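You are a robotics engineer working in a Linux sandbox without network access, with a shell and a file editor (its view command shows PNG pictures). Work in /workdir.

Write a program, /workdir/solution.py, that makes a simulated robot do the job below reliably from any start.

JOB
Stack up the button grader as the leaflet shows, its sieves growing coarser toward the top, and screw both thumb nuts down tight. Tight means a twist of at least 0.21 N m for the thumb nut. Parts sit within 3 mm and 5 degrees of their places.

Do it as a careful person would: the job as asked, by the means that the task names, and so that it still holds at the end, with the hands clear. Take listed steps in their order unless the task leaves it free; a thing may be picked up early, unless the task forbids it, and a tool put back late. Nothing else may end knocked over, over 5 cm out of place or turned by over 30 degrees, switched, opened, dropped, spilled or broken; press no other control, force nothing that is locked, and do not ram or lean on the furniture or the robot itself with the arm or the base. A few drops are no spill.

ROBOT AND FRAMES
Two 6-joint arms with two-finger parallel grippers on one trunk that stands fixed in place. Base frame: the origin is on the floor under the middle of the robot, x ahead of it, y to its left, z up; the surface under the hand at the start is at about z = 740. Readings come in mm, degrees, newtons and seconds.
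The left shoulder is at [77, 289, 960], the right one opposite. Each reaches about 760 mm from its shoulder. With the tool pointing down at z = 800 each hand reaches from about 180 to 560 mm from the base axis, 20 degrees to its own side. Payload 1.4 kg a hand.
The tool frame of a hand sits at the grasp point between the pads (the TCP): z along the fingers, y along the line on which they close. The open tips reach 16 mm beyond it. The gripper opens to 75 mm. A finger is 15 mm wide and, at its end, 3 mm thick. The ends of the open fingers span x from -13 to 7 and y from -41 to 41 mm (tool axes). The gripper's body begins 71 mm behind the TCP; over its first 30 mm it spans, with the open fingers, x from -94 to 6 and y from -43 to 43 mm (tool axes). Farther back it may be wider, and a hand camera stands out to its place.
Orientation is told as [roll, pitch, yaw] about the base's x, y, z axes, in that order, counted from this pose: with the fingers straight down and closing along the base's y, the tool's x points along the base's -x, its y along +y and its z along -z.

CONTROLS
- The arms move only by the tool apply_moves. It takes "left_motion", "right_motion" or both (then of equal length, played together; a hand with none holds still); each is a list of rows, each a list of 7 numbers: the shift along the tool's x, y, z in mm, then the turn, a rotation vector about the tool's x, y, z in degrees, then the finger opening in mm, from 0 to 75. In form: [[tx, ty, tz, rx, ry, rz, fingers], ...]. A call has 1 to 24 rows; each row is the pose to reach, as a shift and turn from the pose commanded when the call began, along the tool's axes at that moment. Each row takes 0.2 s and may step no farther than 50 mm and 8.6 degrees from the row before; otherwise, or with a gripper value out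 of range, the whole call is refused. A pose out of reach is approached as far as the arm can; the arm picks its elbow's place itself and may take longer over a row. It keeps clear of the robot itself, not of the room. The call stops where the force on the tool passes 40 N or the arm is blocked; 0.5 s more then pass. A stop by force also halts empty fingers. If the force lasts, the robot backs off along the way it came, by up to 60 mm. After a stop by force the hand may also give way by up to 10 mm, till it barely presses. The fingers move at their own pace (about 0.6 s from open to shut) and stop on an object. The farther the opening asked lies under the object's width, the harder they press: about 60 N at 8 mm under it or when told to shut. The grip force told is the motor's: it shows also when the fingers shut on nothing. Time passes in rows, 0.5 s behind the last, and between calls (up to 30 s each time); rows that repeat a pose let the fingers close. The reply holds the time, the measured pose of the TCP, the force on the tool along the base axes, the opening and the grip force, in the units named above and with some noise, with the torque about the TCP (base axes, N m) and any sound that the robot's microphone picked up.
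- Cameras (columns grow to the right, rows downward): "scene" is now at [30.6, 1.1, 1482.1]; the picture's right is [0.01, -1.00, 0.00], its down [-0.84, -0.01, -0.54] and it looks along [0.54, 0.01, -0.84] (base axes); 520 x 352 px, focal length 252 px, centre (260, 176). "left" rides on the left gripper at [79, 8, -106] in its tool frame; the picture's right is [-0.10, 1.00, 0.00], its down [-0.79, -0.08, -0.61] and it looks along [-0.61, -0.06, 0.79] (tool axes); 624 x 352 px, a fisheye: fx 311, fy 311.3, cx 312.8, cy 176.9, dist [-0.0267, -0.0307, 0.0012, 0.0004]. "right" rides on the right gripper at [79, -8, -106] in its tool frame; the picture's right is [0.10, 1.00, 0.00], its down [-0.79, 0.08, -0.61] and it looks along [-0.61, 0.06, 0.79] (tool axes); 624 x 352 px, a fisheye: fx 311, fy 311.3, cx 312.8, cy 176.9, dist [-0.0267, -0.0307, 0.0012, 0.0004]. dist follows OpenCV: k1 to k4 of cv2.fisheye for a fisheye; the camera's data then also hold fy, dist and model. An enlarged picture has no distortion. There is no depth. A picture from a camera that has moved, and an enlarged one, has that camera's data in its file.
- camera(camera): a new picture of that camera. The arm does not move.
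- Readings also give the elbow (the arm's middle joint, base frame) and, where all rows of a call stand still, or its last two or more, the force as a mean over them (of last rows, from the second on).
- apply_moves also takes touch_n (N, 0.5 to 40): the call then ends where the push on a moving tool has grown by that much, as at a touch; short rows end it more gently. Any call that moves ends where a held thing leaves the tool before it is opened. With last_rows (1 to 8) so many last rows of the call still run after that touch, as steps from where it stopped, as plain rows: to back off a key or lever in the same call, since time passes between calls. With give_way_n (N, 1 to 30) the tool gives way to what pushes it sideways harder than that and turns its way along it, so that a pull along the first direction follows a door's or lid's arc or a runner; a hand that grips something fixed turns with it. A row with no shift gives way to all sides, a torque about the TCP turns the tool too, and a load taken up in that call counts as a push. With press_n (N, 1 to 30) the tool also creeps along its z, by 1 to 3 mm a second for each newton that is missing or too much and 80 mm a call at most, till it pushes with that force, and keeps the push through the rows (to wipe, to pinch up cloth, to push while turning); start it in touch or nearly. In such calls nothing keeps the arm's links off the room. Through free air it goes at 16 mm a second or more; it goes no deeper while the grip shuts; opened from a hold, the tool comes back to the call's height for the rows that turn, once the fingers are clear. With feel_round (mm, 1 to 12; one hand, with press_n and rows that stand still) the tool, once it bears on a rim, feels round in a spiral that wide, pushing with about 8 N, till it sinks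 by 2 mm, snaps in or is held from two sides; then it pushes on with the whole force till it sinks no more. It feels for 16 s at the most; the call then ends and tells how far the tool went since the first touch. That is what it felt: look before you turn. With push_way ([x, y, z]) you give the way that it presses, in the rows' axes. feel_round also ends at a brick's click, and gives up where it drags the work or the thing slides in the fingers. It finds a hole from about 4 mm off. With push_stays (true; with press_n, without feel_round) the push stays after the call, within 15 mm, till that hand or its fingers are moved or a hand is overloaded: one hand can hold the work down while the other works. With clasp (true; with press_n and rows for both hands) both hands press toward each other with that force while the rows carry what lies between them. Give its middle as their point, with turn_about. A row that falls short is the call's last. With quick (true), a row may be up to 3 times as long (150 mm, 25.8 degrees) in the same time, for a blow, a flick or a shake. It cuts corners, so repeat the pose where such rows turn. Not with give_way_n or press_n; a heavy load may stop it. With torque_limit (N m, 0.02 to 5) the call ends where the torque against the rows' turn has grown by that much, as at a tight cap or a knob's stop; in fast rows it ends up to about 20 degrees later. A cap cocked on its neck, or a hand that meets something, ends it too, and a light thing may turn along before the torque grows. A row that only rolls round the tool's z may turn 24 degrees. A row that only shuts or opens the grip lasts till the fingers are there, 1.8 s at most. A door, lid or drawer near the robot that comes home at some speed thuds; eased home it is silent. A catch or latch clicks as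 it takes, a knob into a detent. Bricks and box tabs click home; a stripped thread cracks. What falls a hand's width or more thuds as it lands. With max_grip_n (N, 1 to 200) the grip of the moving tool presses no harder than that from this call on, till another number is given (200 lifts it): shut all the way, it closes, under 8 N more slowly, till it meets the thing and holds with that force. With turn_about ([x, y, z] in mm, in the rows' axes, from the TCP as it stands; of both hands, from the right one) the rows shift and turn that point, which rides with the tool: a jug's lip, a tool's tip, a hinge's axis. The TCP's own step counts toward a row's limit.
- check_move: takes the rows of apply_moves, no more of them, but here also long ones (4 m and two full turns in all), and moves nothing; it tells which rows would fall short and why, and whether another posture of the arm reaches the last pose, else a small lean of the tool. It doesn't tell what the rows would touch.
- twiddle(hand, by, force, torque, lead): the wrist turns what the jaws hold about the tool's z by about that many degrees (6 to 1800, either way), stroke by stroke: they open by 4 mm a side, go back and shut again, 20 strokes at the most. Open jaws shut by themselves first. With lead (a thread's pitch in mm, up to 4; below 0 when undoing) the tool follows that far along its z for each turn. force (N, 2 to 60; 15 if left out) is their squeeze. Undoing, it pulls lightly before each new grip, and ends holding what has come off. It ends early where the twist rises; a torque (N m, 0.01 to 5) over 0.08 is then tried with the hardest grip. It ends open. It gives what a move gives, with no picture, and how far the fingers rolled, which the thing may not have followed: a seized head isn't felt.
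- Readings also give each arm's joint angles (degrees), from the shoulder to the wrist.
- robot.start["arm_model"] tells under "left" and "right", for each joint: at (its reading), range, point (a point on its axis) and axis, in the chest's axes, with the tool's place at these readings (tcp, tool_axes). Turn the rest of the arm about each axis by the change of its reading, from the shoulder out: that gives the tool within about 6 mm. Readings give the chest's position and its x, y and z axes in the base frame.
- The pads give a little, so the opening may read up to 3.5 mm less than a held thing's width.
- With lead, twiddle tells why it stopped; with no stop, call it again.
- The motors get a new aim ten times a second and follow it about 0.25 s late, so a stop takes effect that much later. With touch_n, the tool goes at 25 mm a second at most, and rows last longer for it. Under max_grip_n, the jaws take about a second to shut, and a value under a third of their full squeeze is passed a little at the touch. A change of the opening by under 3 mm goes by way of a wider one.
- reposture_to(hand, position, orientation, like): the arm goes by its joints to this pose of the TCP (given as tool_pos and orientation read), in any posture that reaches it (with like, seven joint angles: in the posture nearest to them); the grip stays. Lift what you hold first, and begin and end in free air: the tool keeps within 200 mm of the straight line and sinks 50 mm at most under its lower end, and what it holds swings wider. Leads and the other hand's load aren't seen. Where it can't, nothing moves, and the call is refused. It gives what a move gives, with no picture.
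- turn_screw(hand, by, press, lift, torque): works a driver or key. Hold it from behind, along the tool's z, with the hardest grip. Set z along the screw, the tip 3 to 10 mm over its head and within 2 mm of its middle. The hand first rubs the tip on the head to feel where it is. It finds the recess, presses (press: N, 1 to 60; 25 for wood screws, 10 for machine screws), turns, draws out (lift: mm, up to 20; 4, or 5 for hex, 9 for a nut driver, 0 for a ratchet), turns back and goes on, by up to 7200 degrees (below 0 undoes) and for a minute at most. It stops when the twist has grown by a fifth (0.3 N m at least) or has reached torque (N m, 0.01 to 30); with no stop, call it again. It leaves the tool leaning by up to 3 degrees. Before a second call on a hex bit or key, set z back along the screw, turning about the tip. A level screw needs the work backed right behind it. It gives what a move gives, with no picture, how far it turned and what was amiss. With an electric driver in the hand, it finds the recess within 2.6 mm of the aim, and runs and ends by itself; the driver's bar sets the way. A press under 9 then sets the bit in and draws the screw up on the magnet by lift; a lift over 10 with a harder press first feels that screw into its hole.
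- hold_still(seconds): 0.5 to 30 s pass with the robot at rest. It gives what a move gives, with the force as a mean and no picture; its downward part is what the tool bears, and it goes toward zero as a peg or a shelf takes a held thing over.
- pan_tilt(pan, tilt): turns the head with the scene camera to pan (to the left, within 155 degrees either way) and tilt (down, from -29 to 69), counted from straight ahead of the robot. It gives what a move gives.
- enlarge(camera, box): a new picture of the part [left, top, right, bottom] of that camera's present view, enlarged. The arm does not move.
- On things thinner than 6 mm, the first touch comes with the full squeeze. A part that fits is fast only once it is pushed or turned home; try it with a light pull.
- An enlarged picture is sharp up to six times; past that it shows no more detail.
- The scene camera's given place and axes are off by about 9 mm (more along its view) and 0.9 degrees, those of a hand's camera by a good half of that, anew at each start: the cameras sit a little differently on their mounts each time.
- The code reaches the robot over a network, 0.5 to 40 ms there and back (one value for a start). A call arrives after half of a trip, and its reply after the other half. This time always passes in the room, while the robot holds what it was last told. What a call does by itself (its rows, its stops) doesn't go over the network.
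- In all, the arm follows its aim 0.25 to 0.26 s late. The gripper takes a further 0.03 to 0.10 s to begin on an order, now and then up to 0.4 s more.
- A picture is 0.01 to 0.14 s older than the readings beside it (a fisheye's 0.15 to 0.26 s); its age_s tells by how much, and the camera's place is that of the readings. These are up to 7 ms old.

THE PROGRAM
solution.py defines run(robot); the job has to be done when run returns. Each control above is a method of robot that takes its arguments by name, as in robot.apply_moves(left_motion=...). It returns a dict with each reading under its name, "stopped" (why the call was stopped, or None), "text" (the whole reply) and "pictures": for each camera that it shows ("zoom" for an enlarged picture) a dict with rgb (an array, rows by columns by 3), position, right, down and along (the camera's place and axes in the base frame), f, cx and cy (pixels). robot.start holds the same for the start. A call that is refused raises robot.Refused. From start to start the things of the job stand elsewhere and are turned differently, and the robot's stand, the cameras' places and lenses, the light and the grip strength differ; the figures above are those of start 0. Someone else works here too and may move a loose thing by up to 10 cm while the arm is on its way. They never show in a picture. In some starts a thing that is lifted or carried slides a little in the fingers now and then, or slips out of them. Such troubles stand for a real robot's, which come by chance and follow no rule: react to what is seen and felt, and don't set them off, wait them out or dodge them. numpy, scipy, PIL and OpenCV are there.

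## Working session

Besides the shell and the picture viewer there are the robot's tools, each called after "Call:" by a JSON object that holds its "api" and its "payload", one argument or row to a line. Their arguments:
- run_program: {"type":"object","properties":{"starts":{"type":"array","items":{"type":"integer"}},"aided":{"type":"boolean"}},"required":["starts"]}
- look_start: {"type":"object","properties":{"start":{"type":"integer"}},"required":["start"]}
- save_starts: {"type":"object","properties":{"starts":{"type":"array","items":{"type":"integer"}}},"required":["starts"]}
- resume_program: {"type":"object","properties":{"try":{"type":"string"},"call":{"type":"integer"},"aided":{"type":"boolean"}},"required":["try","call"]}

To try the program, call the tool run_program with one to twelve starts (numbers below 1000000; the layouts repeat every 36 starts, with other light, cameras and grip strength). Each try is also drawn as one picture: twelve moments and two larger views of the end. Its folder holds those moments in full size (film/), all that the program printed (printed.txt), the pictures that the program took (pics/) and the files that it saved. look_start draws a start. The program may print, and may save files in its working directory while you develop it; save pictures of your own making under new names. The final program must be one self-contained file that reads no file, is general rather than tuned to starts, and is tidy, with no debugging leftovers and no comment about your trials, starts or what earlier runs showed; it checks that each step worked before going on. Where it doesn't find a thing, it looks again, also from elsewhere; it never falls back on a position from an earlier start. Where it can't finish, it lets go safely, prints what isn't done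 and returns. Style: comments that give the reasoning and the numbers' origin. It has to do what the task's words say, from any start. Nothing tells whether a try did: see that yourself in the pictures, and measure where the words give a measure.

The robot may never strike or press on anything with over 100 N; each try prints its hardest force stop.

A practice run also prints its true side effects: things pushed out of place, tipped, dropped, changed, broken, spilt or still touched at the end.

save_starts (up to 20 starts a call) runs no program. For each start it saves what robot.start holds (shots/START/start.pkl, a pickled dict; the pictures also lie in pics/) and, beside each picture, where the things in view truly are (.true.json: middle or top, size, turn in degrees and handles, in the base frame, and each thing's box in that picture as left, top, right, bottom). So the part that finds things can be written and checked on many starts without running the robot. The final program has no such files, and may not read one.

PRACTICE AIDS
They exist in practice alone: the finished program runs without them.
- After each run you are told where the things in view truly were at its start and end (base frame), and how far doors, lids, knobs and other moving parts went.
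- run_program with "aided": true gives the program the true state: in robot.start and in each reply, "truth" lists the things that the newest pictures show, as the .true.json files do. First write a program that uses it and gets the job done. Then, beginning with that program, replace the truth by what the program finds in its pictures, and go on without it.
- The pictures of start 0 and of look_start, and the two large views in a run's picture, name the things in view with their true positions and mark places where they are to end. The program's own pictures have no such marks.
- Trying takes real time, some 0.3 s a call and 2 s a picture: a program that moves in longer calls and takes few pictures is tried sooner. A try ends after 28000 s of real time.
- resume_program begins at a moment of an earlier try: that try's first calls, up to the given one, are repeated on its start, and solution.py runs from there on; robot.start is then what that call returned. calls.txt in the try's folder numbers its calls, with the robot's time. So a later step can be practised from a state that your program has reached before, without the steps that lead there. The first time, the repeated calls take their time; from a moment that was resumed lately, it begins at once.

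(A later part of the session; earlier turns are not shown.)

```bash
cd /workdir; cat dev/src/10_geometry.py dev/src/20_belief.py
```

```text
"""Stack up the button grader as its leaflet shows and screw both thumb nuts down tight.

The parts fit within about a millimetre, while the arms' readings are off by ten times that
and their joints are soft and sticky. So the program rests on three things:

* one Kalman filter over the places of all parts and the errors of arms and cameras, fed by
  fitting the parts' outlines to the pictures (Belief, Eyes);
* a servo that leads each joint's command by that joint's friction (Arm);
* a planner that picks hand, grip and way for each part from a clearance model (Room).

Lengths are in mm, angles in degrees, forces in N. Poses are 4 x 4 matrices.
"""
import itertools
import math
from collections import namedtuple
from contextlib import contextmanager, suppress

import cv2
import numpy as np
from scipy.linalg import block_diag
from scipy.spatial import ConvexHull
from scipy.spatial.transform import Rotation

TABLE = 740.0                     # height of the table top, from the task
DOWN = np.diag([-1.0, 1.0, -1.0])  # the tool's axes at roll = pitch = yaw = 0, from the task


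class Trouble(Exception):
    """A step did not work; the text says what was seen or felt."""


# ---------------------------------------------------------------------------------- geometry

def pose(place=(0, 0, 0), axes=np.eye(3)):
    result = np.eye(4)
    result[:3, :3], result[:3, 3] = axes, place
    return result


def turn(vector):
    return cv2.Rodrigues(np.radians(np.asarray(vector, float)))[0]


def spin(angle):
    return pose(axes=turn([0, 0, angle]))


def nudge(step):
    """The pose for a shift and a rotation vector, six numbers in all."""
    return pose(step[:3], turn(step[3:]))


def inverse(poses):
    return np.linalg.inv(poses)


def gap(start, end):
    """Shift and rotation vector from one pose to another, in the axes they are given in."""
    swing = end[..., :3, :3] @ np.swapaxes(start[..., :3, :3], -1, -2)
    angles = Rotation.from_matrix(swing.reshape(-1, 3, 3)).as_rotvec(degrees=True)
    return np.concatenate([end[..., :3, 3] - start[..., :3, 3],
                           angles.reshape(swing.shape[:-1])], axis=-1)


def shifted(start, step):
    """The pose moved by a shift, and turned by a rotation vector, in the outer axes."""
    axes = turn(step[3:]) @ start[:3, :3] if len(step) > 3 else start[:3, :3]
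    return pose(start[:3, 3] + step[:3], axes)


def raised(poses, height):
    result = np.array(poses)
    result[..., 2, 3] += height
    return result


def carry(poses, points):
    return np.asarray(points) @ np.swapaxes(poses[..., :3, :3], -1, -2) + poses[..., None, :3, 3]


def length(vectors):
    return np.linalg.norm(vectors, axis=-1)


def unit(vectors):
    return vectors / (length(vectors)[..., None] + 1e-12)


def skew(vector):
    return np.cross(np.eye(3), vector)


def transfer(offset):
    """How a small move of a frame shows in a frame fixed to it, each in its own axes."""
    back = offset[:3, :3].T
    return np.block([[back, -np.radians(back @ skew(offset[:3, 3]))], [np.zeros((3, 3)), back]])


def aimed(heading, pitch):
    """Tool axes with the fingers leaning by pitch from straight down toward heading."""
    return turn([0, 0, heading]) @ turn([0, -pitch, 0]) @ DOWN


def yaw_of(place):
    return math.degrees(math.atan2(place[1, 0], place[0, 0]))


def tilt_of(place):
    return math.degrees(math.acos(min(1.0, place[2, 2])))


def levelled(place):
    """The same place and yaw, but standing upright on the table."""
    return pose([place[0, 3], place[1, 3], TABLE]) @ spin(yaw_of(place))


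class Tube:
    """An upright tube, or with no bore a cylinder, whose axis stands at x."""

    def __init__(self, bore, radius, bottom, top, x=0.0):
        self.bore, self.radius, self.bottom, self.top, self.x = bore, radius, bottom, top, x

    def pierced(self, points, rays, first, last, skin):
        """Which of the rays pass more than skin deep through it between first and last."""
        rise = np.where(abs(rays[:, 2]) < 1e-9, 1e-9, rays[:, 2])
        low = (self.bottom + skin - points[:, 2]) / rise
        high = (self.top - skin - points[:, 2]) / rise
        enter = np.maximum(np.minimum(low, high), first)
        leave = np.minimum(np.maximum(low, high), last)
        flat, along = points[:, :2] - [self.x, 0], rays[:, :2]
        nearest = np.clip(-(flat * along).sum(1) / ((along ** 2).sum(1) + 1e-12), enter, leave)
        near, *ends = (length(flat + t[:, None] * along) for t in (nearest, enter, leave))
        return ((enter <= leave) & (near < self.radius - skin)
                & (np.maximum(*ends) > self.bore + skin))

    def distance(self, points):
        radius = np.hypot(points[..., 0] - self.x, points[..., 1])
        side = np.maximum(radius - self.radius, self.bore - radius if self.bore else -np.inf)
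        end = np.maximum(points[..., 2] - self.top, self.bottom - points[..., 2])
        return np.where((side > 0) & (end > 0), np.hypot(side, end), np.maximum(side, end))


class Hull:
    """The convex solid around some corners."""

    def __init__(self, corners):
        planes = np.unique(ConvexHull(corners).equations.round(6), axis=0)
        self.normals, self.offsets = planes[:, :3].T, planes[:, 3]

    def pierced(self, points, rays, first, last, skin):
        slope = rays @ self.normals
        slope[abs(slope) < 1e-9] = 1e-9
        crossing = -(points @ self.normals + self.offsets + skin) / slope
        return (np.where(slope < 0, crossing, first).max(1).clip(first)
                <= np.where(slope > 0, crossing, last).min(1).clip(None, last))

    def distance(self, points):
        """Exact for a box, whose faces meet at right angles."""
        over = points @ self.normals + self.offsets
        return length(over.clip(0)) + over.max(-1).clip(None, 0)


def block(xs, ys, zs):
    return Hull(list(itertools.product(xs, ys, zs)))


def rectangle(x, y, z):
    corners = [(x, y, z), (-x, y, z), (-x, -y, z), (x, -y, z)]
    return list(zip(corners, corners[1:] + corners[:1]))


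def pierced(solids, points, rays, first, last, skin):
    return np.any([solid.pierced(points, rays, first, last, skin) for solid in solids], axis=0)


class Shape:
    """What a thing looks like and where it is solid, z counted from its underside.

    Its edges are rings (x, radius, z), the two flanks of upright walls (x, radius, bottom, top)
    and straight lines. Only the solids in `painted` show its colour: bare metal flanks mirror
    the table.
    """

    def __init__(self, colour, radius, height, solids, painted, rings=(), walls=(), lines=(),
                 handling=None):
        self.colour, self.radius, self.height, self.handling = colour, radius, height, handling
        self.solids, self.painted = solids, painted
        self.rings, self.walls, self.lines = rings, walls, lines

    def edges(self, eye, spacing):
        """Points along the edges as seen from eye, and the edges' directions there."""
        points, ways, lines = [], [], list(self.lines)
        for x, radius, z in self.rings:
            a = np.linspace(0, 2 * np.pi, int(2 * np.pi * radius / spacing) + 3, endpoint=False)
            points.append(np.c_[x + radius * np.cos(a), radius * np.sin(a), z + 0 * a])
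            ways.append(np.c_[-np.sin(a), np.cos(a), 0 * a])
        for x, radius, bottom, top in self.walls:
            toward = math.atan2(eye[1], eye[0] - x)
            spread = math.acos(min(1.0, radius / math.hypot(eye[0] - x, eye[1])))
            for a in (toward - spread, toward + spread):
                foot = x + radius * math.cos(a), radius * math.sin(a)
                lines.append(((*foot, bottom), (*foot, top)))
        for start, end in np.array(lines, float):
            count = int(length(end - start) / spacing) + 1
            points.append(start + (np.arange(count)[:, None] + 0.5) / count * (end - start))
            ways.append(np.tile(unit(end - start), (count, 1)))
        return np.vstack(points), np.vstack(ways)


# --------------------------------------------------------------------------------- the parts
# All sizes were measured by fitting these outlines to close pictures of the parts.

ROD_X, ROD_TOP = 67.0, 175.0
THREAD, CATCH = 1.25, 6.4   # the rods' pitch, and how far above its collar a nut's thread takes


# How a part is taken: beside its axis by `aside`, with the spot of the pads that lies `depth`
# beyond the TCP at `height`; it is `width` thick there and the fingers come down `play` wider.
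# It weighs `weight`, and meets its seat (a bore's rim or a rod's tip) `entry` above its place.
Handling = namedtuple('Handling', 'aside height depth width play squeeze weight entry')


def tray(colour, bare=False):
    """A sieve or the pan: a wall on a spigot that enters the bore below with 0.5 mm of play."""
    return Shape(colour, 50, 31,
                 [Tube(46.5, 50, 7, 30.2), Tube(47.5, 50, 7, 31), Tube(0, 46, 0, 7)],
                 [Tube(0, 50, 30.99, 31)] if bare else [Tube(0, 50, 7, 31), Tube(0, 46, 0, 7)],
                 rings=[(0, 50, 31), (0, 47.5, 31), (0, 46.5, 30), (0, 50, 7), (0, 46, 0)],
                 walls=[(0, 50, 7, 31)], handling=Handling(48, 22, 8, 3.5, 14, 40, 0.6, 7))


PLATE = block((-84.9, 84.9), (-57.4, 57.4), (2.8, 12.8))
RODS = [Tube(0, 4, 0, ROD_TOP, x) for x in (ROD_X, -ROD_X)]
BASE = Shape('green', 102, ROD_TOP, [PLATE, Tube(46.75, 51.8, 12.8, 20.6), *RODS], [PLATE],
             rings=[(0, 51.8, 20.6), (0, 46.75, 20.6), (ROD_X, 3.3, ROD_TOP),
                    (-ROD_X, 3.3, ROD_TOP)],
             walls=[(x, 3.95, 14, 172) for x in (ROD_X, -ROD_X)],
             lines=rectangle(84.9, 57.4, 12.8) + rectangle(84.9, 57.4, 2.8),
             handling=Handling(0, 98, 4, 8, 24, 30, 0, 0))      # only ever dragged, by a rod
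LID = Shape('white', 50, 35, [Tube(0, 50, 7, 10), Tube(0, 46, 0, 7), Tube(0, 8, 0, 34)],
            [Tube(0, 50, 7, 10)], rings=[(0, 50, 10), (0, 50, 7), (0, 46, 0)],
            walls=[(0, 8, 10, 33)],
            handling=Handling(0, 25, 7, 16, 20, 40, 0.6, 7))
BAR = Shape('grey', 85, 12, [block((-83, 83), (-16, 16), (0, 12))],
            [block((-83, 83), (-16, 16), (11.9, 12))],
            rings=[(0, 10, 12), (ROD_X, 5.4, 12), (-ROD_X, 5.4, 12)],
            lines=rectangle(83, 16, 12) + rectangle(83, 16, 0)
            + [((x, y, 0), (x, y, 12)) for x in (83, -83) for y in (16, -16)],
            handling=Handling(0, 7.5, 12, 32, 14, 50, 1.2, 31))
COLLAR = Shape('dark', 11, 10, [Tube(4.5, 11, 1, 9), Tube(5.3, 11, 0, 10)],
               [Tube(0, 11, 0.2, 9.8)],
               rings=[(0, 11, 9.8), (0, 11, 0.2), (0, 5.3, 10)], walls=[(0, 11, 0, 10)],
               handling=Handling(0, 7, 12, 22, 14, 25, 0.05, 19))
NUT_BODY = [Tube(0, 15.5, 9.4, 19.1), Tube(0, 13, 9.4, 21), Tube(0, 9.7, 0, 9.4)]
NUT = Shape('brass', 16, 21, NUT_BODY, NUT_BODY,
            rings=[(0, 13, 21), (0, 15.5, 19.1), (0, 15.5, 9.4), (0, 9.7, 0)],
            walls=[(0, 15.5, 9.4, 19.1), (0, 9.7, 0, 9.4)],
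            handling=Handling(0, 14.5, 8, 31, 14, 30, 0.4, 3))

# The leaflet's order, each part with the height at which its underside is set down. The
# sieves' labels read 11 (pink), 14 (teal), 17 (orange) and 20 mm (purple): coarser to the top.
STACK = [('catch pan', tray('grey', bare=True), 14), ('pink sieve', tray('pink'), 38),
         ('teal sieve', tray('teal'), 62), ('orange sieve', tray('orange'), 86),
         ('purple sieve', tray('purple'), 110), ('lid', LID, 134), ('clamp bar', BAR, 144.5),
         ('collar', COLLAR, 156.5), ('collar', COLLAR, 156.5),
         ('thumb nut', NUT, 166.5 + CATCH), ('thumb nut', NUT, 166.5 + CATCH)]


def gripper(width):
    """The fingers at an opening, in tool axes, from corners triangulated in hand pictures."""
    solids, lines = [], []
    for side in (1, -1):
        def corners(*points):
            return [(x, side * (width / 2 + y), z) for x, y, z in points]
        edge = corners((5.9, 0, 15.9), (5.9, 2.7, 15.9), (5.9, 7.6, -11.5), (6, 16.1, -31.6),
                       (6.8, 24.5, -53.6))
        tip = corners((-2.3, 0, 13), (-2.3, 2.5, 13))
        waist = corners((5.9, 0, -11.5), (-18, 0, -11.5), (-18, 5, -11.5)) + edge[2:3]
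        root = corners((7, 25, -66), (4, 3, -66), (-53, 0, -66), (-53, 15, -66))
        solids += [Hull(edge[:2] + tip + waist), Hull(edge[3:] + waist + root)]
        lines += zip(edge, edge[1:])
    carriage = block((-94, 10), (-70, 70), (-101, -62))
    return Shape('dark', 70, 0, solids + [carriage], solids, lines=lines)


# -------------------------------------------------------------------------------- the filter

class Belief:
    """Everything that is only roughly known, with one covariance over all its errors."""

    def __init__(self):
        self.items, self.cov = [], np.zeros((0, 0))

    def enrol(self, item, sigma):
        item.slots = slice(len(self.cov), len(self.cov) + len(sigma))
        self.cov = block_diag(self.cov, np.diag(np.square(sigma)))
        self.items.append(item)

    def save(self):
        return [item.value for item in self.items], self.cov.copy()

    def restore(self, saved, error=None):
        """Go back to a saved belief, corrected by error if one is given."""
        self.cov = saved[1].copy()
        for item, value in zip(self.items, saved[0]):
            item.value = value if error is None else item.corrected(value, error[item.slots])


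class Frame:
    """A pose relative to a parent; its error is a small move in its own axes."""

    def __init__(self, belief, parent, value, sigma):
        self.belief, self.parent, self.value = belief, parent, value
        belief.enrol(self, sigma)

    @staticmethod
    def corrected(value, error):
        return value @ nudge(error)

    def pose(self):
        return self.value if self.parent is None else self.parent.pose() @ self.value

    def jacobian(self):
        """How all errors of the belief move this frame."""
        if self.parent is None:
            result = np.zeros((6, len(self.belief.cov)))
        else:
            result = transfer(self.value) @ self.parent.jacobian()
        result[:, self.slots] += np.eye(6)
        return result

    def loosen(self, sigma, keep=1.0):
        """Become less sure by sigma, keeping only a share of the present error."""
        cov = self.belief.cov
        cov[self.slots] *= keep
        cov[:, self.slots] *= keep
        cov[self.slots, self.slots] += np.diag(np.square(sigma))

    def put(self, parent, value, sigma):
        self.parent, self.value = parent, value
        self.loosen(sigma, keep=0.0)


def loose(shift, angle):
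    return np.array([shift] * 3 + [angle] * 3, float)


def sliding(shift, angle):
    """The doubt about a thing that stands flat on something."""
    return np.array([shift, shift, 0.05, 0.03, 0.03, angle])


class Part(Frame):
    """A piece of the grader. Its parent is nothing (on the table), a hand or the base."""

    def __init__(self, belief, name, shape, level=0.0):
        super().__init__(belief, None, np.eye(4), np.zeros(6))
        self.name, self.shape, self.level = name, shape, level
        self.known = self.seated = False
```

```bash
cd /workdir; cat dev/src/30_eyes.py
```

```text
# ------------------------------------------------------------------------------------ seeing

# A pixel's tone is (log red/green, log blue/green, log brightness) less the same for the table's
# wood, which cancels each camera's cast and gain. In pictures of the parts, the hues of a paint
# lie along a short line: (one end, other end, radius, darkest, brightest). Black plastic has a
# second look where its flanks mirror the wood.
PAINTS = {'pink': [((0.42, 0.38), (0.8, 0.78), 0.16, -1.4, 0.4)],
          'purple': [((0, 0.5), (0, 0.92), 0.13, -1.4, 0.4)],
          'teal': [((-0.45, 0.02), (-1.35, 0.12), 0.11, -1.5, 0.3)],
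          'orange': [((0.2, -0.33), (0.33, -1.05), 0.14, -1.4, 0.5)],
          'brass': [((0.05, -0.45), (0.13, -0.85), 0.19, -1.4, 0.7)],
          'grey': [((-0.21, 0.25), (-0.18, 0.22), 0.09, -0.6, 0.8)],
          'white': [((-0.19, 0.23), (-0.15, 0.19), 0.09, -0.25, 0.8)],
          'green': [((-0.42, 0.2), (-0.21, 0.08), 0.08, -1.7, -0.15)],
          'dark': [((-0.19, 0.27), (-0.1, 0.14), 0.09, -3, -0.55),
                   ((-0.1, 0.14), (0, 0), 0.08, -3, -1.15)],
          'wood': [((-0.02, 0.02), (0.03, -0.03), 0.08, -0.6, 0.6)]}
GOOD_FIT = 0.5      # share of an outline on edges: true fits give about 0.8, false ones under 0.3
FIRM_FIT = 0.68     # the same for a held part, where any edge counts: 0.8 to 1, false ones 0.55
SIZE_DOUBT = 0.35   # by so much a blurred rim may seem too wide or too narrow
SLIDE = np.array([2.5, 0.4, 2.5, 0.8, 3, 0.8])      # between the pads, a part moves along them

# The table is mapped in cells of 2 mm over all that the hands can reach.
CELL = 2.0
GRID = np.stack(np.meshgrid(np.arange(160, 800, CELL), np.arange(-540, 540, CELL),
                            indexing='ij'), axis=-1)


def camera_pose(picture):
    left, _, right = np.linalg.svd(np.c_[picture['right'], picture['down'], picture['along']])
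    return pose(picture['position'], left @ right)


def sample(layer, pixels, blend=cv2.INTER_LINEAR, border=cv2.BORDER_REPLICATE):
    pixels = pixels.astype(np.float32)
    return cv2.remap(layer, pixels[..., 0], pixels[..., 1], blend, borderMode=border)


class Camera(Frame):
    def __init__(self, belief, name, picture, parent, value, sigma):
        super().__init__(belief, parent, value, sigma)
        self.name, self.wood = name, None
        self.focal, self.size = picture['f'], np.array(picture['rgb'].shape[1::-1])
        self.fisheye = picture.get('model') == 'fisheye'

    def box(self, points):
        """The part of the plain picture that holds the points, at most six times enlarged.

        A fisheye's comes back square, and coarse if it takes in the picture's outer sixths.
        """
        local = carry(inverse(self.pose()), points)
        off_axis = np.arctan2(length(local[:, :2]), local[:, 2]).clip(0, 1.2)
        radius = self.focal * (off_axis if self.fisheye else np.tan(off_axis))
        reach = self.size / [3 if self.fisheye else 2, 2]
        pixels = (unit(local[:, :2]) * radius[:, None]).clip(-reach, reach)
        half = np.maximum(np.ptp(pixels, axis=0), self.size / 6) / 2
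        half = np.minimum(half.max(), reach) if self.fisheye else half
        middle = ((pixels.min(0) + pixels.max(0)) / 2).clip(half - reach, reach - half)
        return np.r_[self.size / 2 + middle - half, self.size / 2 + middle + half].tolist()


class Sight:
    """One enlarged, and so undistorted, picture."""

    def __init__(self, picture, camera):
        self.camera, self.focal = camera, picture['f']
        self.centre = np.array([picture['cx'], picture['cy']]) - 0.5
        self.image = cv2.GaussianBlur(picture['rgb'].astype(np.float32), (0, 0), 0.8)
        self.size = np.array(self.image.shape[1::-1])
        log = np.log(self.image + 12)
        tone = np.dstack([log[..., 0] - log[..., 1], log[..., 2] - log[..., 1], log.mean(-1)])
        if camera.wood is None:
            camera.wood = self.find_wood(tone[::4, ::4].reshape(-1, 3))
        self.tone, self.layers = tone - camera.wood, {}

    @staticmethod
    def find_wood(tones):
        """Close in on the commonest tone near that of pale wood under white light."""
        wood = np.float32([0.2, -0.28, 4.9])
        for radius in (0.2, 0.14, 0.1, 0.07):
            near = (length(tones[:, :2] - wood[:2]) < radius) & (tones[:, 2] > 4.2)
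            if near.mean() > 0.05:
                wood = np.median(tones[near], axis=0)
                wood[2] = np.quantile(tones[near, 2], 0.75)     # some of it lies in shadow
        return wood

    def painted(self, colour):
        """From 0 to 1, how well each pixel matches a paint."""
        if colour not in self.layers:
            layer, light = np.float32(0), self.tone[..., 2]
            for start, end, radius, darkest, brightest in PAINTS[colour]:
                hue, line = self.tone[..., :2] - np.float32(start), np.float32(end) - start
                along = np.clip(hue @ line / (line @ line), 0, 1)
                match = np.minimum(1.5 - length(hue - along[..., None] * line) / radius,
                                   1 + np.minimum(light - darkest, brightest - light) / 0.2)
                layer = np.maximum(layer, match.clip(0, 1))
            self.layers[colour] = np.float32(layer)
        return self.layers[colour]

    def pixels(self, local):
        return self.centre + self.focal * local[..., :2] / np.maximum(local[..., 2:], 1e-3)

    def from_above(self, colour, height):
        """A paint's matches laid out on the table's grid, for things of that height."""
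        points = np.dstack([GRID, np.full(GRID.shape[:2], TABLE + height)])
        pixels = self.pixels(carry(inverse(self.camera.pose()), points)).clip(-9, 2000)
        return sample(self.painted(colour), pixels, border=cv2.BORDER_CONSTANT)


class Outline:
    """Where a picture should show a thing's edges, and how they move with the thing."""

    def __init__(self, sight, thing, scene):
        self.sight, self.thing, shape = sight, thing, thing.shape
        self.held = isinstance(thing.parent, Gripper)
        place = thing.pose()
        self.seen = inverse(sight.camera.pose()) @ place
        eye = inverse(self.seen)[:3, 3]
        self.scale = sight.focal / length(eye)                  # pixels to the mm
        self.fine = max(2, round(0.7 * self.scale))             # flutes and bevels are that big
        points, ways = shape.edges(eye, max(9 / self.scale, 1.0))
        rays = eye - points
        side = unit(np.cross(ways, rays))
        outward = (pierced(shape.painted, points - 0.3 * side, rays, -9, 9, 0).astype(int)
                   - pierced(shape.painted, points + 0.3 * side, rays, -9, 9, 0))
        side[outward < 0] *= -1
        local = carry(self.seen, points)
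        pixels = sight.pixels(local)
        keep = (local[:, 2] > 30) & ((pixels > 3) & (pixels < sight.size - 4)).all(1)
        keep &= ~pierced(shape.solids, points, rays, 0, 1, 0.25)
        for other, other_place in scene:
            if other is not thing and keep.any():
                keep[keep] = ~self.hidden(points[keep], eye, other, inverse(other_place) @ place)
        self.border = outward[keep] != 0                        # paint on one side only
        self.in_view = self.border.sum() / max(1, (outward != 0).sum())
        across = (side[keep] @ self.seen[:3, :3].T)[:, :2]
        self.pixels, self.normals = pixels[keep], unit(across)
        gain = sight.focal / (local[keep, 2] * length(across))
        # Columns: the thing's six moves, then a swelling of its border by glare and blur.
        self.slopes = np.c_[gain[:, None] * side[keep],
                            gain[:, None] * np.radians(np.cross(points, side))[keep], self.border]

    @staticmethod
    def hidden(points, eye, other, into):
        points, eye = carry(into, points), carry(into, [eye])[0]
        rays, shape = eye - points, other.shape
        if isinstance(other, Part):
            if not Tube(0, shape.radius, 0, shape.height).pierced(points, rays, 0, 1, 0).any():
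                return np.zeros(len(points), bool)
            return pierced(shape.solids, points, rays, 0, 1, 0.25)
        return pierced(shape.solids, points, rays, 0, 1, -1.5)  # fingers are known less well

    def scan(self, reach):
        """Across each point in half pixels: the steps, the paint, the slope and its peaks."""
        steps = np.arange(-reach - 3, reach + 3.01, 0.5)
        lines = self.pixels[:, None] + steps[:, None] * self.normals[:, None]
        tones = sample(self.sight.image, lines, cv2.INTER_CUBIC)
        slope = length(tones[:, 7:-3] - tones[:, 3:-7]) / 2
        middle = slope[:, 1:-1]
        peak = (middle >= slope[:, :-2]) & (middle > slope[:, 2:]) & (middle > 1.5)
        return (steps[6:-6], sample(self.sight.painted(self.thing.shape.colour), lines), slope,
                peak * middle / (middle + 5))

    def likeliest_move(self, sigma):
        """The move that brings most points onto edges of any colour, and what share it gains.

        Random moves are tried, then ever smaller changes to the best of them.
        """
        steps, _, _, peaks = self.scan(50)
        near = np.max([np.roll(peaks, k, 1) * math.exp(-(k / self.fine / 1.5) ** 2)
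                       for k in range(-3 * self.fine, 3 * self.fine + 1)], axis=0)

        def merit(moves):
            index = (2 * (moves @ self.slopes[:, :6].T - steps[0])).round().clip(0, len(steps) - 1)
            return (near[np.arange(len(near)), index.astype(int)].mean(1)
                    - 0.004 * ((moves / sigma) ** 2).sum(1))
        dice, best = np.random.default_rng(0), np.zeros((30, 6))
        for share in (1, 0.4, 0.2, 0.1, 0.05):
            moves = np.r_[best, best.repeat(100, 0) + share * sigma * dice.normal(size=(3000, 6))]
            best = moves[np.argsort(-merit(moves))[:30]]
        return best[0], -np.diff(merit(best[0] * [[1], [0]]))[0]

    def search(self, reach):
        """Find the picture's edge near each point: its offset and how much to trust it.

        From far off only a step out of the thing's paint counts; from close by any edge does.
        """
        steps, paint, slope, peaks = self.scan(reach)
        step_out = np.clip(paint[:, 1:-11] - paint[:, 11:-1], 0, 1)
        close = reach <= self.fine + 1
        strength = peaks * np.where(self.border[:, None] & (not self.held),
                                    step_out + 0.15 * close, 0.4 * close)
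        rows = np.arange(len(peaks))
        best = (strength * np.exp(-(steps / reach) ** 2)).argmax(1)
        before, top, after = (slope[rows, best + k] for k in range(3))
        self.trust = strength[rows, best]
        self.offsets = steps[best] + np.clip(
            0.25 * (before - after) / np.minimum(before - 2 * top + after, -1e-6), -0.5, 0.5)
        self.inside = paint[:, :paint.shape[1] // 2].max(1)

    def score(self):
        """The share of the border that lies on an edge with the right paint inside."""
        if not self.border.any():
            return 0.0
        self.search(self.fine)
        hit = (self.trust > 0) & (abs(self.offsets) < 0.7 * self.fine)
        return hit.mean() if self.held else (hit & (self.inside > 0.25))[self.border].mean()

    def contrast(self, reach):
        """For every shift of up to reach quarter-size pixels: paint inside less paint outside."""
        small = cv2.resize(self.sight.painted(self.thing.shape.colour), None, fx=0.25, fy=0.25,
                           interpolation=cv2.INTER_AREA)
        small = np.pad(small, reach + 4, mode='edge')
        total = np.zeros((2 * reach + 1,) * 2)
        for sign in (1, -1):
            spots = (self.pixels - sign * 7 * self.normals)[self.border]
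            for x, y in ((spots + 0.5) // 4 + 4).astype(int):
                total += sign * small[y:y + 2 * reach + 1, x:x + 2 * reach + 1]
        return total


class Eyes:
    """Takes pictures and corrects the belief by them."""

    def __init__(self, robot, belief, parts):
        self.robot, self.belief, self.parts = robot, belief, parts
        self.grippers, self.table, self.clear = [], None, None

    def shoot(self, camera, points):
        reply = self.robot.enlarge(camera=camera.name, box=camera.box(points))
        return Sight(reply['pictures']['zoom'], camera)

    @staticmethod
    def around(parts, margin):
        """The corners of a box about each part."""
        corners = []
        for part in parts:
            x, y = part.shape.radius + margin, (16 if part.shape is BAR else 0) + margin
            y = y if part.shape is BAR else x
            corners.append(carry(part.pose(), list(itertools.product(
                (-x, x), (-y, y), (-margin / 2, part.shape.height + margin / 2)))))
        return np.vstack(corners)

    def outlines(self, sight, things):
        scene = [(other, other.pose()) for other in self.parts if other.known]
        scene += [(hand, hand.pose()) for hand in self.grippers]
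        return [Outline(sight, thing, scene) for thing in things]

    def doubt(self, sight, outlines):
        """How the belief's errors move each thing before the camera, and the covariance of that.

        To it comes what no belief explains: shapes true to a tenth of a millimetre, borders that
        swell or shrink by some tenths of a pixel, and so a doubt in the distance that size tells.
        """
        camera, links, noises = sight.camera.jacobian(), [], []
        for line in outlines:
            links += [line.thing.jacobian() - transfer(line.seen) @ camera, 0 * camera[:1]]
            depth = np.r_[inverse(line.seen)[:3, 3] * SIZE_DOUBT / line.thing.shape.radius, 0, 0, 0]
            noises += [np.diag(loose(0.08, 0.1) ** 2) + np.outer(depth, depth),
                       0.4 ** 2 + (0.12 * line.scale) ** 2]
        link = np.vstack(links)
        return link, link @ self.belief.cov @ link.T + block_diag(*noises)

    def absorb(self, sight, things, guess=None):
        """An iterated Kalman update by the things' edges; gives each thing's score.

        With a guess at the first thing's error, only the edges close to that guess count.
        """
        belief, unsure = self.belief, 1.0
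        saved, error = belief.save(), np.zeros(len(self.belief.cov))
        if guess is not None:
            error[things[0].slots], unsure = guess, 0.0
            belief.restore(saved, error)
        for round_ in range(10):
            outlines = [line for line in self.outlines(sight, things) if line.border.any()]
            if not outlines:
                belief.restore(saved)
                return dict.fromkeys(things, 0.0)
            link, spread = self.doubt(sight, outlines)
            slopes = block_diag(*(line.slopes for line in outlines))
            owner = np.repeat(np.arange(len(outlines)), [len(line.pixels) for line in outlines])
            blur = np.sqrt(((slopes @ spread) * slopes).sum(1))
            blur = np.array([np.quantile(blur[owner == k], 0.9) for k in range(len(outlines))])
            fine = np.array([line.fine for line in outlines])
            reach = np.maximum(fine, np.clip(3 * blur, 3, 30) * unsure).round()
            if unsure == 1 and round_ == 0 and blur.min() > 5:
                # Too unsure to tell edges apart: first slide all outlines together.
                cells = int(min(3.5 * blur.max(), 160) / 4)
                total = sum(line.contrast(cells) for line in outlines)
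                slide = 4 * (np.array(np.unravel_index(total.argmax(), total.shape))[::-1] - cells)
                offsets = np.concatenate([line.normals @ slide for line in outlines])
                trust, reach = np.ones(len(offsets)), np.full(len(outlines), 200.0)
            else:
                for line, far in zip(outlines, reach):
                    line.search(far)
                offsets = np.concatenate([line.offsets for line in outlines])
                trust = np.concatenate([line.trust for line in outlines])
                unsure *= 0.64
            prior, moves = -link @ error, np.zeros(len(spread))
            for narrow in (1.2, 0.6, 0.36, 0.24, 0.2):      # outliers count less and less
                miss = (offsets - slopes @ moves) / np.maximum(0.8, narrow * reach[owner])
                weight = trust / (1 + miss ** 2) ** 2 / np.clip(0.15 * reach[owner], 0.5, 8) ** 2
                facts = slopes.T @ (weight[:, None] * slopes)
                blend = np.linalg.inv(np.eye(len(spread)) + facts @ spread)
                pull = blend @ (slopes.T @ (weight * offsets) - facts @ prior)
                moves = prior + spread @ pull
            error = saved[1] @ link.T @ pull
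            belief.restore(saved, error)
            if round_ >= 2 and (reach == fine).all() and abs(slopes @ moves).mean() < 0.3:
                break
        cov = belief.cov - belief.cov @ link.T @ blend @ facts @ link @ belief.cov
        belief.cov = (cov + cov.T) / 2
        return {line.thing: line.score() for line in self.outlines(sight, things)}

    def recover(self, sight, part):
        """Fit a part afresh that is not quite where it should be; keep the fit if it is good."""
        saved = self.belief.save()
        for shift, angle in ((3, 3), (12, 8)):
            part.loosen(sliding(shift, angle) if part.parent is None else loose(shift / 2, angle))
            if self.absorb(sight, [part])[part] >= GOOD_FIT:
                return True
            self.belief.restore(saved)
        return False

    def follow(self, sight, line):
        """Fit a held part, which may have slid. Its colour is no guide, as metal mirrors."""
        part, saved, fits = line.thing, self.belief.save(), []
        for sigma in (SLIDE, SLIDE / 2, 2 * SLIDE):
            move, gain = line.likeliest_move(sigma)
            part.loosen(SLIDE / 20 + abs(move) * (gain > 0.1))
            fits.append((self.absorb(sight, [part], move)[part], self.belief.save()))
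            self.belief.restore(saved)
            if fits[-1][0] > 0.85:
                break
        score, fit = max(fits, key=lambda fit: fit[0])
        if score >= FIRM_FIT:
            self.belief.restore(fit)
        return score >= FIRM_FIT

    def study(self, sight, wanted=()):
        """Fit all that a picture should show well enough; tells for each part if it fitted."""
        shown = {line.thing: line for line in
                 self.outlines(sight, [part for part in self.parts if part.known])
                 if line.border.sum() >= 10 and (line.in_view > 0.2 or line.thing in wanted)}
        found = {part: self.follow(sight, line) for part, line in shown.items() if line.held}
        shown = {part: line for part, line in shown.items() if not line.held}
        things, saved = list(shown), self.belief.save()
        scores = self.absorb(sight, things)
        fitted = [thing for thing in things if scores[thing] >= GOOD_FIT]
        if len(fitted) < len(things):
            self.belief.restore(saved)
            self.absorb(sight, fitted)
        for part, line in shown.items():
            found[part] = part in fitted
            if not (found[part] or part.seated) and (part in wanted or line.in_view > 0.6):
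                found[part] = self.recover(sight, part)
                if not found[part] and part.parent is None and line.in_view > 0.6:
                    line.search(3)
                    part.known = line.inside[line.border].mean() > 0.3    # else it has gone
        return found

    def map_table(self, sights):
        """Mark the bare wood, and as the table all that the largest stretch of it spans."""
        wood = np.max([sight.from_above('wood', 0) for sight in sights], axis=0)
        self.clear = cv2.blur(wood, (3, 3)) > 0.4
        broad = cv2.morphologyEx(np.uint8(self.clear), cv2.MORPH_OPEN, np.ones((9, 9)))
        _, labels, sizes, _ = cv2.connectedComponentsWithStats(broad)
        if len(sizes) < 2:
            raise Trouble('the table is not to be seen')
        spots = cv2.findNonZero(np.uint8(labels == 1 + sizes[1:, cv2.CC_STAT_AREA].argmax()))
        self.table = cv2.fillConvexPoly(0 * broad, cv2.convexHull(spots), 1) > 0

    @staticmethod
    def stencil(part, yaw):
        """A part's painted top and a strip around it, as weights on the table's grid."""
        span = np.arange(-62, 63) * CELL
        spots = np.stack(np.meshgrid(span, span, indexing='ij'), -1)
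        out = footprint(part, spin(yaw), spots)
        rim = 8 if 'sieve' in part.name else 99                 # the wood shows through a mesh
        inner, outer = (out < 0) & (out > -rim), (out > 6) & (out < 16)
        return np.float32(inner / inner.sum() - outer / outer.sum())

    def candidates(self, part, sights):
        """The likeliest places for a part that no known part takes up, best first."""
        shape = part.shape
        height = {BASE: 13, LID: 10, NUT: 17}.get(shape, shape.height)

        def layer(colour, z):
            return np.max([sight.from_above(colour, z) for sight in sights], axis=0)
        paint = layer(shape.colour, height)
        yaws = range(0, 180, 10) if shape in (BASE, BAR) else [0]
        match = np.array([cv2.filter2D(paint, -1, self.stencil(part, yaw)) for yaw in yaws])
        match *= cv2.dilate(np.uint8(self.table), np.ones((21, 21)))    # may overhang the edge
        if shape is LID:        # its black knob tells it from the pan
            match = (match + np.minimum(match, cv2.blur(layer('dark', 24), (7, 7)))) / 2
        for other in self.parts:
            if other.known and other.pose()[2, 3] < TABLE + 5:
                match[:, footprint(other) < min(shape.radius, 16) - 6] = 0
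        for _ in range(4):
            k, i, j = np.unravel_index(match.argmax(), match.shape)
            if match[k, i, j] < 0.15:
                return
            yield pose([*GRID[i, j], TABLE]) @ spin(yaws[k])
            match[:, length(GRID - GRID[i, j]) < 25] = 0

    def find(self, part, sights):
        """Try the likely places of a part, each in a close picture of its own."""
        saved = self.belief.save()
        for place in self.candidates(part, sights):
            if place[:3, 0] @ part.pose()[:3, 0] < 0:       # keep the base's two rods apart
                place = place @ spin(180)
            part.put(None, place, sliding(6, 6))
            sight = self.shoot(sights[0].camera, self.around([part], 25))
            if self.absorb(sight, [part])[part] >= GOOD_FIT:
                part.known = True
                return
            self.belief.restore(saved)


def footprint(part, place=None, points=GRID, spread=False):
    """How far spots on the table lie outside a part's ground plan.

    With spread the plan takes in what the part hides from the scene camera, some 0.6 of its
    height behind it.
    """
    place = part.pose() if place is None else place
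    if spread:
        behind = 0.6 * min(part.shape.height, 35) * unit(place[:2, 3])
        return np.minimum(footprint(part, place, points), footprint(part, place, points - behind))
    local = (points - place[:2, 3]) @ place[:2, :2]
    if part.shape in (BASE, BAR):
        over = abs(local) - ([85, 57.5] if part.shape is BASE else [83, 16])
        return length(over.clip(0)) + over.max(-1).clip(None, 0)
    return length(local) - part.shape.radius
```

```bash
cd /workdir; cat dev/v.sh; ls runs | tail -20; dev/v.sh runs/027_start45 85 200 'TEXT|landed' 220 | head -150
```

```text
#!/bin/sh
# usage: v.sh run from to  (notes between two call numbers)
awk -v a=$2 -v b=$3 '{n=substr($1,2)+0; if (n>=a && n<=b) print}' /workdir/runs/$1/notes.txt | grep -v "${4:-  fit p}" | grep -v "joints allow" | sed 's/np.float64//g' | cut -c1-${5:-170}
021_start0
022_start0
023_start1
023_start2
023_start7
024_start7
025_start5
026_start5
027_start39
027_start40
027_start41
027_start42
027_start43
027_start44
027_start45
027_start47
027_start49
027_start51
027_start52
027_start55awk: fatal: cannot open file `/workdir/runs/runs/027_start45/notes.txt' for reading: No such file or directory
```

```bash
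cd /workdir; cat dev/src/45_room.py dev/src/47_plan.py
```

```text
# ---------------------------------------------------------------------------------- planning

HEADINGS = np.arange(-120, 121, 8.0)
PITCHES = (0, 10, 20, 28, 35, 41, 46, 50)   # by 57 degrees the hand camera meets the table
FOREIGN_HEIGHT = 75     # allowed for whatever lies beside the work; clothes stand 65 mm high
TIPS = 12               # so many balls of hand_balls are fingertips
# The robot keeps clear of the shelf that it stands on and of its arms' feet. These blocks cover
# the poses that check_move refuses, with 10 mm to spare for the errors of the readings.
STAND = [block((0, 170), (-500, 500), (700, 854)), block((0, 125), (240, 360), (700, 960)),
         block((0, 125), (-360, -240), (700, 960))]

# A way to take or leave a part: `hold` is the tool's pose in the part's axes, `heading` the yaw
# of those axes. The hand comes down `rise` mm, and with each of them it moves out by `slant`.
Grip = namedtuple('Grip', 'cost arm hold heading rise slant')
NO_GRIP = Grip(np.inf, None, None, 0, 0, 0)


def cheapest(grips):
    return min(grips, key=lambda grip: grip.cost, default=NO_GRIP)


def hand_balls(opening, camera_side):
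    """Balls (x, y, z, radius) that fill the hand, from the task's figures, pictures and touch."""
    def pair(x, y, z, radius):
        return [(x, side * (opening / 2 + y), z, radius) for side in (1, -1)]
    fingers = [(3.5, 1.5, 13, 3), (-3, 1.5, 11, 3), (2, 3, -2, 4), (-8, 3, -2, 4),
               (1, 5, -16, 5.5), (-14, 4, -16, 5.5), (-2, 9, -33, 9), (-22, 7, -33, 9),
               (-5, 13, -55, 13), (-28, 10, -55, 13), (-45, 8, -60, 10)]
    plate = [(x, y, -86, 17) for x in (-78, -55, -32, -9) for y in (-27, 0, 27)]
    wrist = [(-44, 0, -125, 36), (-44, 0, -168, 50), (-44, 0, -230, 45)]
    camera = [(86, 18 * camera_side, -120, 16), (86, -2 * camera_side, -120, 16),
              (80, 8 * camera_side, -108, 12), (50, 4 * camera_side, -125, 14), (15, 0, -130, 14)]
    return np.array([ball for finger in fingers for ball in pair(*finger)] + plate + wrist + camera)


def load_balls(shape, in_hand):
    """Balls along the outside of a held part, in tool axes."""
    if shape is BAR:
        centres, radius = [(x, y, 6) for x in np.linspace(-77, 77, 13) for y in (-10, 10)], 7
    elif shape.radius > 20:
        centres, radius = [(45 * math.cos(a), 45 * math.sin(a), z)
                           for a in np.radians(range(0, 360, 15)) for z in (6, 25)], 6
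    else:
        centres, radius = [(0, 0, shape.height / 2)], shape.radius
    return np.c_[carry(in_hand, centres), [radius] * len(centres)]


def hold_pose(handling, pitch, side=1):
    """The tool's pose in a part's axes. The middle of the pads lies at x = 1.5."""
    axes = aimed(0, pitch)
    return pose([0, side * handling.aside, handling.height] - axes @ [1.5, 0, handling.depth], axes)


def opening_for(handling, hold):
    """Fingers that come down askew have to be wider apart."""
    return handling.width + handling.play + handling.width * abs(hold[0, 1])


def holds(shape, rough):
    """All the holds on a part, each with a cost: leaning fingers meet more and see less.

    Rough holds reach farther, but are only good for bringing a part closer: the bar is taken
    askew, anything else by the very fingertips and as high up as may be.
    """
    handling = shape.handling
    found = [((pitch / 45) ** 2, hold_pose(handling, pitch, side))
             for pitch in PITCHES for side in ((1, -1) if handling.aside else (1,))]
    if rough and shape is BAR:
        found += [(2 + abs(askew) / 8, spin(askew) @ hold_pose(handling, pitch))
                  for askew in (12, -12, 21, -21, 30, -30) for pitch in (41, 48)]
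    elif rough and not handling.aside:
        tips = handling._replace(depth=13, height=handling.height + 2)
        found += [(pitch / 4 - 10, hold_pose(tips, pitch)) for pitch in (50, 53, 56)]
    return found


def faced(place, headings):
    """A level part's pose at that place, for each heading."""
    return np.array([pose(place[:3, 3]) @ spin(heading) for heading in headings])


def backed(tools, rise, slant):
    """Where the hand is on its way to a goal, at some height. The last 30 mm are upright."""
    return pose(-slant * max(0, rise - 30)) @ raised(tools, rise)


class Room:
    """Knows what is in a hand's way, and chooses grips and routes that keep clear of it."""

    def __init__(self, parts, arms):
        self.parts, self.arms, self.base = parts, arms, parts[0]
        self.foreign = np.full(GRID.shape[:2], 999.0)
        self.floor = np.ones(GRID.shape[:2], bool)
        self.shunned = []       # arms and their goals, where a mishap has happened

    def map(self, eyes):
        """All that is neither wood nor a part is foreign, save the drop in front of the table."""
        ours = np.any([footprint(part, spread=True) < 12 for part in self.parts if part.known], 0)
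        other = cv2.morphologyEx(np.uint8(~eyes.clear & ~ours), cv2.MORPH_OPEN, np.ones((9, 9)))
        wood = cv2.morphologyEx(np.uint8(eyes.table & (eyes.clear | ours)), cv2.MORPH_OPEN,
                                np.ones((15, 15)))
        front = np.median(wood.argmax(0)[wood.any(0)]).astype(int)
        self.floor = eyes.table & (other == 0)
        self.floor[:front], other[:front + 10] = False, 0
        self.foreign = CELL * cv2.distanceTransform(1 - other, cv2.DIST_L2, 5)

    def gaps(self, tools, balls, skip=(), table=True):
        """For each pose and ball, the room left to the table, the robot's stand and the parts."""
        centres = carry(tools, balls[:, :3])
        gaps = centres[..., 2] - TABLE if table else np.full(centres.shape[:-1], 999.0)
        near = centres[..., 0] < 200 + balls[:, 3]
        for solid in STAND:
            gaps[near] = np.minimum(gaps[near], solid.distance(centres[near]))
        for part in self.parts:
            if part.known and part not in skip and not isinstance(part.parent, Gripper):
                local = carry(inverse(part.pose()), centres)
                near = ((length(local[..., :2]) < part.shape.radius + balls[:, 3] + 30)
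                        & (local[..., 2] < part.shape.height + balls[:, 3] + 30))
                for solid in part.shape.solids:
                    gaps[near] = np.minimum(gaps[near], solid.distance(local[near]))
        return gaps - balls[:, 3]

    def foreign_gaps(self, tools, balls):
        centres = carry(tools, balls[:, :3])
        cell = ((centres[..., :2] - GRID[0, 0]) / CELL).clip(0, np.subtract(GRID.shape[:2], 1))
        beside = self.foreign[cell[..., 0].astype(int), cell[..., 1].astype(int)]
        return np.maximum(beside, centres[..., 2] - TABLE - FOREIGN_HEIGHT) - balls[:, 3]

    def costs(self, arm, tools, opening, touched, rise, slant=0, load=np.zeros((0, 4))):
        """How awkward each pose is to reach from `rise` above; infinite if it cannot be done.

        The fingertips and the load are meant to come close to the table and the `touched` parts.
        """
        costs = arm.chain.strain(arm.angles_for(tools))
        fine = np.isfinite(costs)
        if fine.any():
            tools, balls = tools[fine], hand_balls(opening, arm.side)
            column = np.array([backed(tools, lift, slant)
                               for lift in np.linspace(0, rise, int(rise / 12) + 2)])
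            top = arm.chain.strain(arm.angles_for(column[-1]))
            tips = self.gaps(column, np.r_[balls[:TIPS], load], touched, table=False).min((0, 2))
            body = self.gaps(column, balls[TIPS:]).min((0, 2))
            risk = (2 * np.exp(-tips.clip(0) / 3) + 4 * np.exp(-body.clip(0) / 6)
                    + 1.5 * (self.foreign_gaps(tools, balls[TIPS:]).min(1) < 5))
            for goal in (goal for culprit, goal in self.shunned if culprit is arm):
                risk += 1.5 * np.exp(-(gap(tools, goal) ** 2 / loose(40, 20) ** 2).sum(1))
            costs[fine] += np.where((tips > 0.5) & (body > 2), risk + top / 3, np.inf)
        return costs

    def best_end(self, arm, part, hold, place):
        """The cheapest way to have a part in some hold at a place, to take it or to leave it.

        Near the rods the hand has to come down past them; where the arm cannot reach that high
        above the place, it may come in slantwise from its shoulder.
        """
        handling, on_table = part.shape.handling, place[2, 3] < TABLE + 5
        headings = HEADINGS     # round parts may face any way, the bar only two
        if part.shape is BAR:
            headings = (yaw_of(place) + np.array([180.0, 0])) % 360 - 180
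        near = length(place[:2, 3] - self.base.pose()[:2, 3]) < 150
        rise = max(TABLE + ROD_TOP + 25 - place[2, 3] if near else 0, 60 if on_table else 0)
        touched = [part] + [other for other in self.parts if other.parent is self.base
                            and not on_table]
        tools, best = faced(place, headings) @ hold, NO_GRIP
        for slope in (0, 0.3, 0.6) if on_table else (0,):
            if best.cost > 1.5:
                slant = slope * arm.outward(place)
                load = load_balls(part.shape, inverse(hold))[:None if slope else 0]
                costs = slope + self.costs(arm, tools, opening_for(handling, hold), touched,
                                           rise, slant, load)
                best = cheapest([best, Grip(costs.min(), arm, hold, headings[costs.argmin()],
                                            rise, slant)])
        return best

    def best_grip(self, part, places, rough=False):
        """The cheapest grip that has a part at all these places, as it is at the first."""
        best = NO_GRIP
        for (cost, hold), arm in itertools.product(holds(part.shape, rough), self.arms):
            for place in places[::-1]:
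                if cost < best.cost:
                    grip = self.best_end(arm, part, hold, place)
                    cost += grip.cost
            if cost < best.cost:
                best = grip._replace(cost=cost)
        return best

    def best_sweep(self, place):
        """The grip on a nut that can swing farthest about its rod, and the two ends of the swing.

        Up there the camera is clear of the table, so the fingers may lean further than usual.
        """
        best, ends, handling = NO_GRIP, None, NUT.handling
        for arm, pitch in itertools.product(self.arms, (*PITCHES, 56, 62)):
            hold, opening = hold_pose(handling, pitch), handling.width + handling.play
            costs = self.costs(arm, faced(place, HEADINGS) @ hold, opening, self.parts, 6)
            low = high = middle = costs.argmin()
            while low > 0 and costs[low - 1] < 2:
                low -= 1
            while high + 1 < len(costs) and costs[high + 1] < 2:
                high += 1
            cost = 10 / max(high - low, 1e-9) + (pitch / 80) ** 2
            if cost < min(best.cost, 9):
                cost += self.costs(arm, faced(place, HEADINGS[[middle]]) @ hold, opening,
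                                   self.parts, 30)[0]
                if cost < best.cost:
                    best, ends = Grip(cost, arm, hold, HEADINGS[middle], 30, 0), HEADINGS[[low, high]]
        return best, ends

    def route(self, arm, goal, margin=14.0):
        """Poses on the joints' straight way to a goal, the shoulder lifted to keep the margin.

        It is lifted no more than that, so that a part that slips out has less far to fall.
        """
        start, end = arm.links.angles(), arm.angles_for([goal])[0]
        if not np.isfinite(end).all():
            raise Trouble(f"a pose is out of the {arm.name} arm's reach")
        balls = hand_balls(max(arm.opening, arm.width), arm.side)
        if arm.held:
            balls = np.r_[balls, load_balls(arm.held.shape, arm.held.value)]
        count = int(abs((end - start) / [2.2, 3, 3, 5, 5, 7]).max()) + 2    # some 20 mm a step
        path, lifts, shoulder = np.linspace(start, end, count), np.arange(30.0), np.eye(6)[1]
        column = arm.poses_for(path - lifts[:, None, None] * shoulder)
        room = np.minimum(self.gaps(column, balls), self.foreign_gaps(column, balls)).min(2)
        room[:, [0, -1]] = margin       # the two ends are given
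        need = ((room < margin) * (lifts[:, None] + 1)).max(0)
        # Rise a step early, and then by 3 degrees, some 25 mm, a step at most.
        apart = abs(np.arange(count)[:, None] - np.arange(count))
        need = (need - 3 * (apart - 1).clip(0)).max(1).clip(0)
        path = arm.poses_for(np.maximum(path - need[:, None] * shoulder, arm.chain.limits[0] + 2))
        return [*line_between(arm.pose(), path[0], 20), *path[1:-1],
                *line_between(path[-2], path[-1], 20), *line_between(path[-1], goal, 20)]


HARD = 2.6      # seats that cost more than this are at the very end of an arm's reach
AWKWARD = 4.5   # the same for taking a part and seating it, together


def dragged(place, rod, step):
    """Where the base ends when a rod, free to spin in the fingers, is moved by a step.

    It slides along the pull and turns by the pull's moment over the square of 79 mm, which is
    the measured mean radius of its feet's friction.
    """
    for _ in range(20):
        lever = np.cross([0, 0, 1], place[:3, 0] * rod) / 79
        slide = np.linalg.solve(np.eye(3) + np.outer(lever, lever), step * [1, 1, 0] / 20)
        place = shifted(place, np.r_[slide, 0, 0, math.degrees(lever @ slide / 79)])
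    return place


class Planner:
    """Looks ahead: rehearses the job in the model, and finds ways round what cannot be done."""

    def __init__(self, room):
        self.room, self.base, self.stack = room, room.base, room.parts[1:]

    def free_seats(self, part):
        """Where on the base a part may go; collars and nuts have two seats."""
        seats = [pose([x, 0, part.level]) for x in
                 ((ROD_X, -ROD_X) if part.shape in (COLLAR, NUT) else (0,))]
        taken = [other.value[0, 3] for other in self.stack
                 if other is not part and other.shape is part.shape and other.seated]
        return [seat for seat in seats if all(abs(x - seat[0, 3]) > 20 for x in taken)]

    def fitting(self, part, place):
        """The best grip to bring a part from a place to a seat, and that seat."""
        return min(((self.room.best_grip(part, [place, self.base.pose() @ seat]), seat)
                    for seat in self.free_seats(part)), key=lambda plan: plan[0].cost)

    @contextmanager
    def rehearsal(self, site, until=None):
        """For a while, imagine the base at a site and all parts before `until` on it."""
        before = [dict(vars(part)) for part in self.room.parts]
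        self.base.value = site
        for part in itertools.takewhile(lambda part: part is not until, self.stack):
            if not part.seated:
                part.parent, part.value, part.seated = self.base, self.free_seats(part)[0], True
        try:
            yield
        finally:
            for part, state in zip(self.room.parts, before):
                vars(part).update(state)

    def hardship(self, site):
        """The cost of the worst seat with the base at a site. The trays' are never the worst."""
        bar = self.stack[6]
        with self.rehearsal(site, bar):
            costs = [self.room.best_grip(bar, [site @ pose([0, 0, bar.level])]).cost]
        with self.rehearsal(site):
            for part in self.stack[-2:]:
                costs += [self.room.best_grip(part, [part.pose()]).cost + 1,
                          self.room.best_sweep(part.pose())[0].cost]
        return max(costs)

    def rod_grip(self, rod, step):
        """The best grip on a rod, with room for the hand all along a drag."""
        grips, foot, handling = [], self.base.pose() @ pose([rod, 0, 0]), BASE.handling
        for arm, pitch in itertools.product(self.room.arms, (41, 46, 52, 58)):
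            hold, opening = hold_pose(handling, pitch), handling.width + handling.play
            tools = faced(foot, HEADINGS) @ hold
            slant = 0.6 * arm.outward(foot)
            costs = self.room.costs(arm, tools, opening, [self.base], 105, slant)
            for share in (0.3, 0.6, 1):
                with self.rehearsal(dragged(self.base.pose(), rod, share * step), self.stack[0]):
                    costs += self.room.costs(arm, pose(share * step) @ tools, opening,
                                             [self.base], 0) / 3
            grips.append(Grip(costs.min(), arm, hold, HEADINGS[costs.argmin()], 105, slant))
        return cheapest(grips)

    def in_the_way(self, sites):
        """The loose parts that the base would come close to at any of these sites."""
        room = np.min([footprint(self.base, site) for site in sites], axis=0)
        return [part for part in self.stack
                if part.known and part.parent is None and room[footprint(part) < 0].min() < 12]

    def best_drag(self):
        """The rod to pull toward the robot and the step, or nothing if the base may stay."""
        site = self.base.pose()
        best, plan = self.hardship(site), None
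        NOTE('hardship', best)
        if best <= HARD:
            return None
        best = min(best, 20) + 2
        for distance, rod in itertools.product((35, 55, 75, 100, 130, 160), (ROD_X, -ROD_X)):
            step = np.array([-distance, 0, 0])
            sites = [dragged(site, rod, share * step) for share in (0.3, 0.6, 1)]
            cost = distance / 80 + 0.5 * len(self.in_the_way(sites))
            if cost + 1.5 < best and self.room.floor[footprint(self.base, sites[-1]) < 0].all():
                hardship = self.hardship(sites[-1])
                cost += hardship + 2 * (hardship > HARD)
                if cost < best and np.isfinite(self.rod_grip(rod, step).cost):
                    best, plan = cost, (rod, step, sites)
                NOTE('  drag', rod, distance, hardship, cost, best)
        return plan

    def spots(self, part, sites):
        """Free places on the table for a part, the roomiest and handiest first."""
        room = CELL * cv2.distanceTransform(np.uint8(self.room.floor), cv2.DIST_L2, 5)
        room = np.min([room, *(footprint(self.base, site) - 10 for site in sites),
                       *(footprint(other) for other in self.stack
                         if other is not part and other.known and other.parent is None)], axis=0)
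        found, bar = [], part.shape is BAR
        for yaw in (0, 45, 90, 135) if bar else (0,):
            along = np.outer(np.linspace(-67, 67, 7) if bar else [0], spin(yaw)[:2, 0])
            free = np.min([np.roll(room, (-offset / CELL).astype(int), (0, 1))
                           for offset in along], axis=0) - min(part.shape.radius, 16 if bar else 50)
            for spot, margin in zip(GRID[::12, ::12].reshape(-1, 2), free[::12, ::12].ravel()):
                if margin > 14:
                    cost = length((spot - [390, 0]) / [200, 500]) - min(margin, 45) / 45
                    found.append((cost, pose([*spot, TABLE]) @ spin(yaw)))
        return [place for _, place in sorted(found, key=lambda entry: entry[0])]

    def relay(self, part, sites, reach):
        """The best spot that `reach` has a grip for: grip, spot, and the cost of seating from it."""
        best, plan, tried = np.inf, (NO_GRIP, None, np.inf), []
        for place in self.spots(part, sites):
            if any(length(gap(place, other)) < 45 for other in tried):
                continue
            tried.append(place)
            grip = reach(place)
            if grip.cost < best:
                with self.rehearsal(sites[-1], part):
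                    later = min(self.fitting(part, place)[0].cost, 50)
                if grip.cost + later < best:
                    best, plan = grip.cost + later, (grip, place, later)
            if best < 1.5 + len(tried) / 3 or len(tried) == 30:
                break
        NOTE('relay', part.name, best, plan[2], len(tried), plan[0].arm and (plan[1][:2, 3], yaw_of(plan[1])))
        return plan
```

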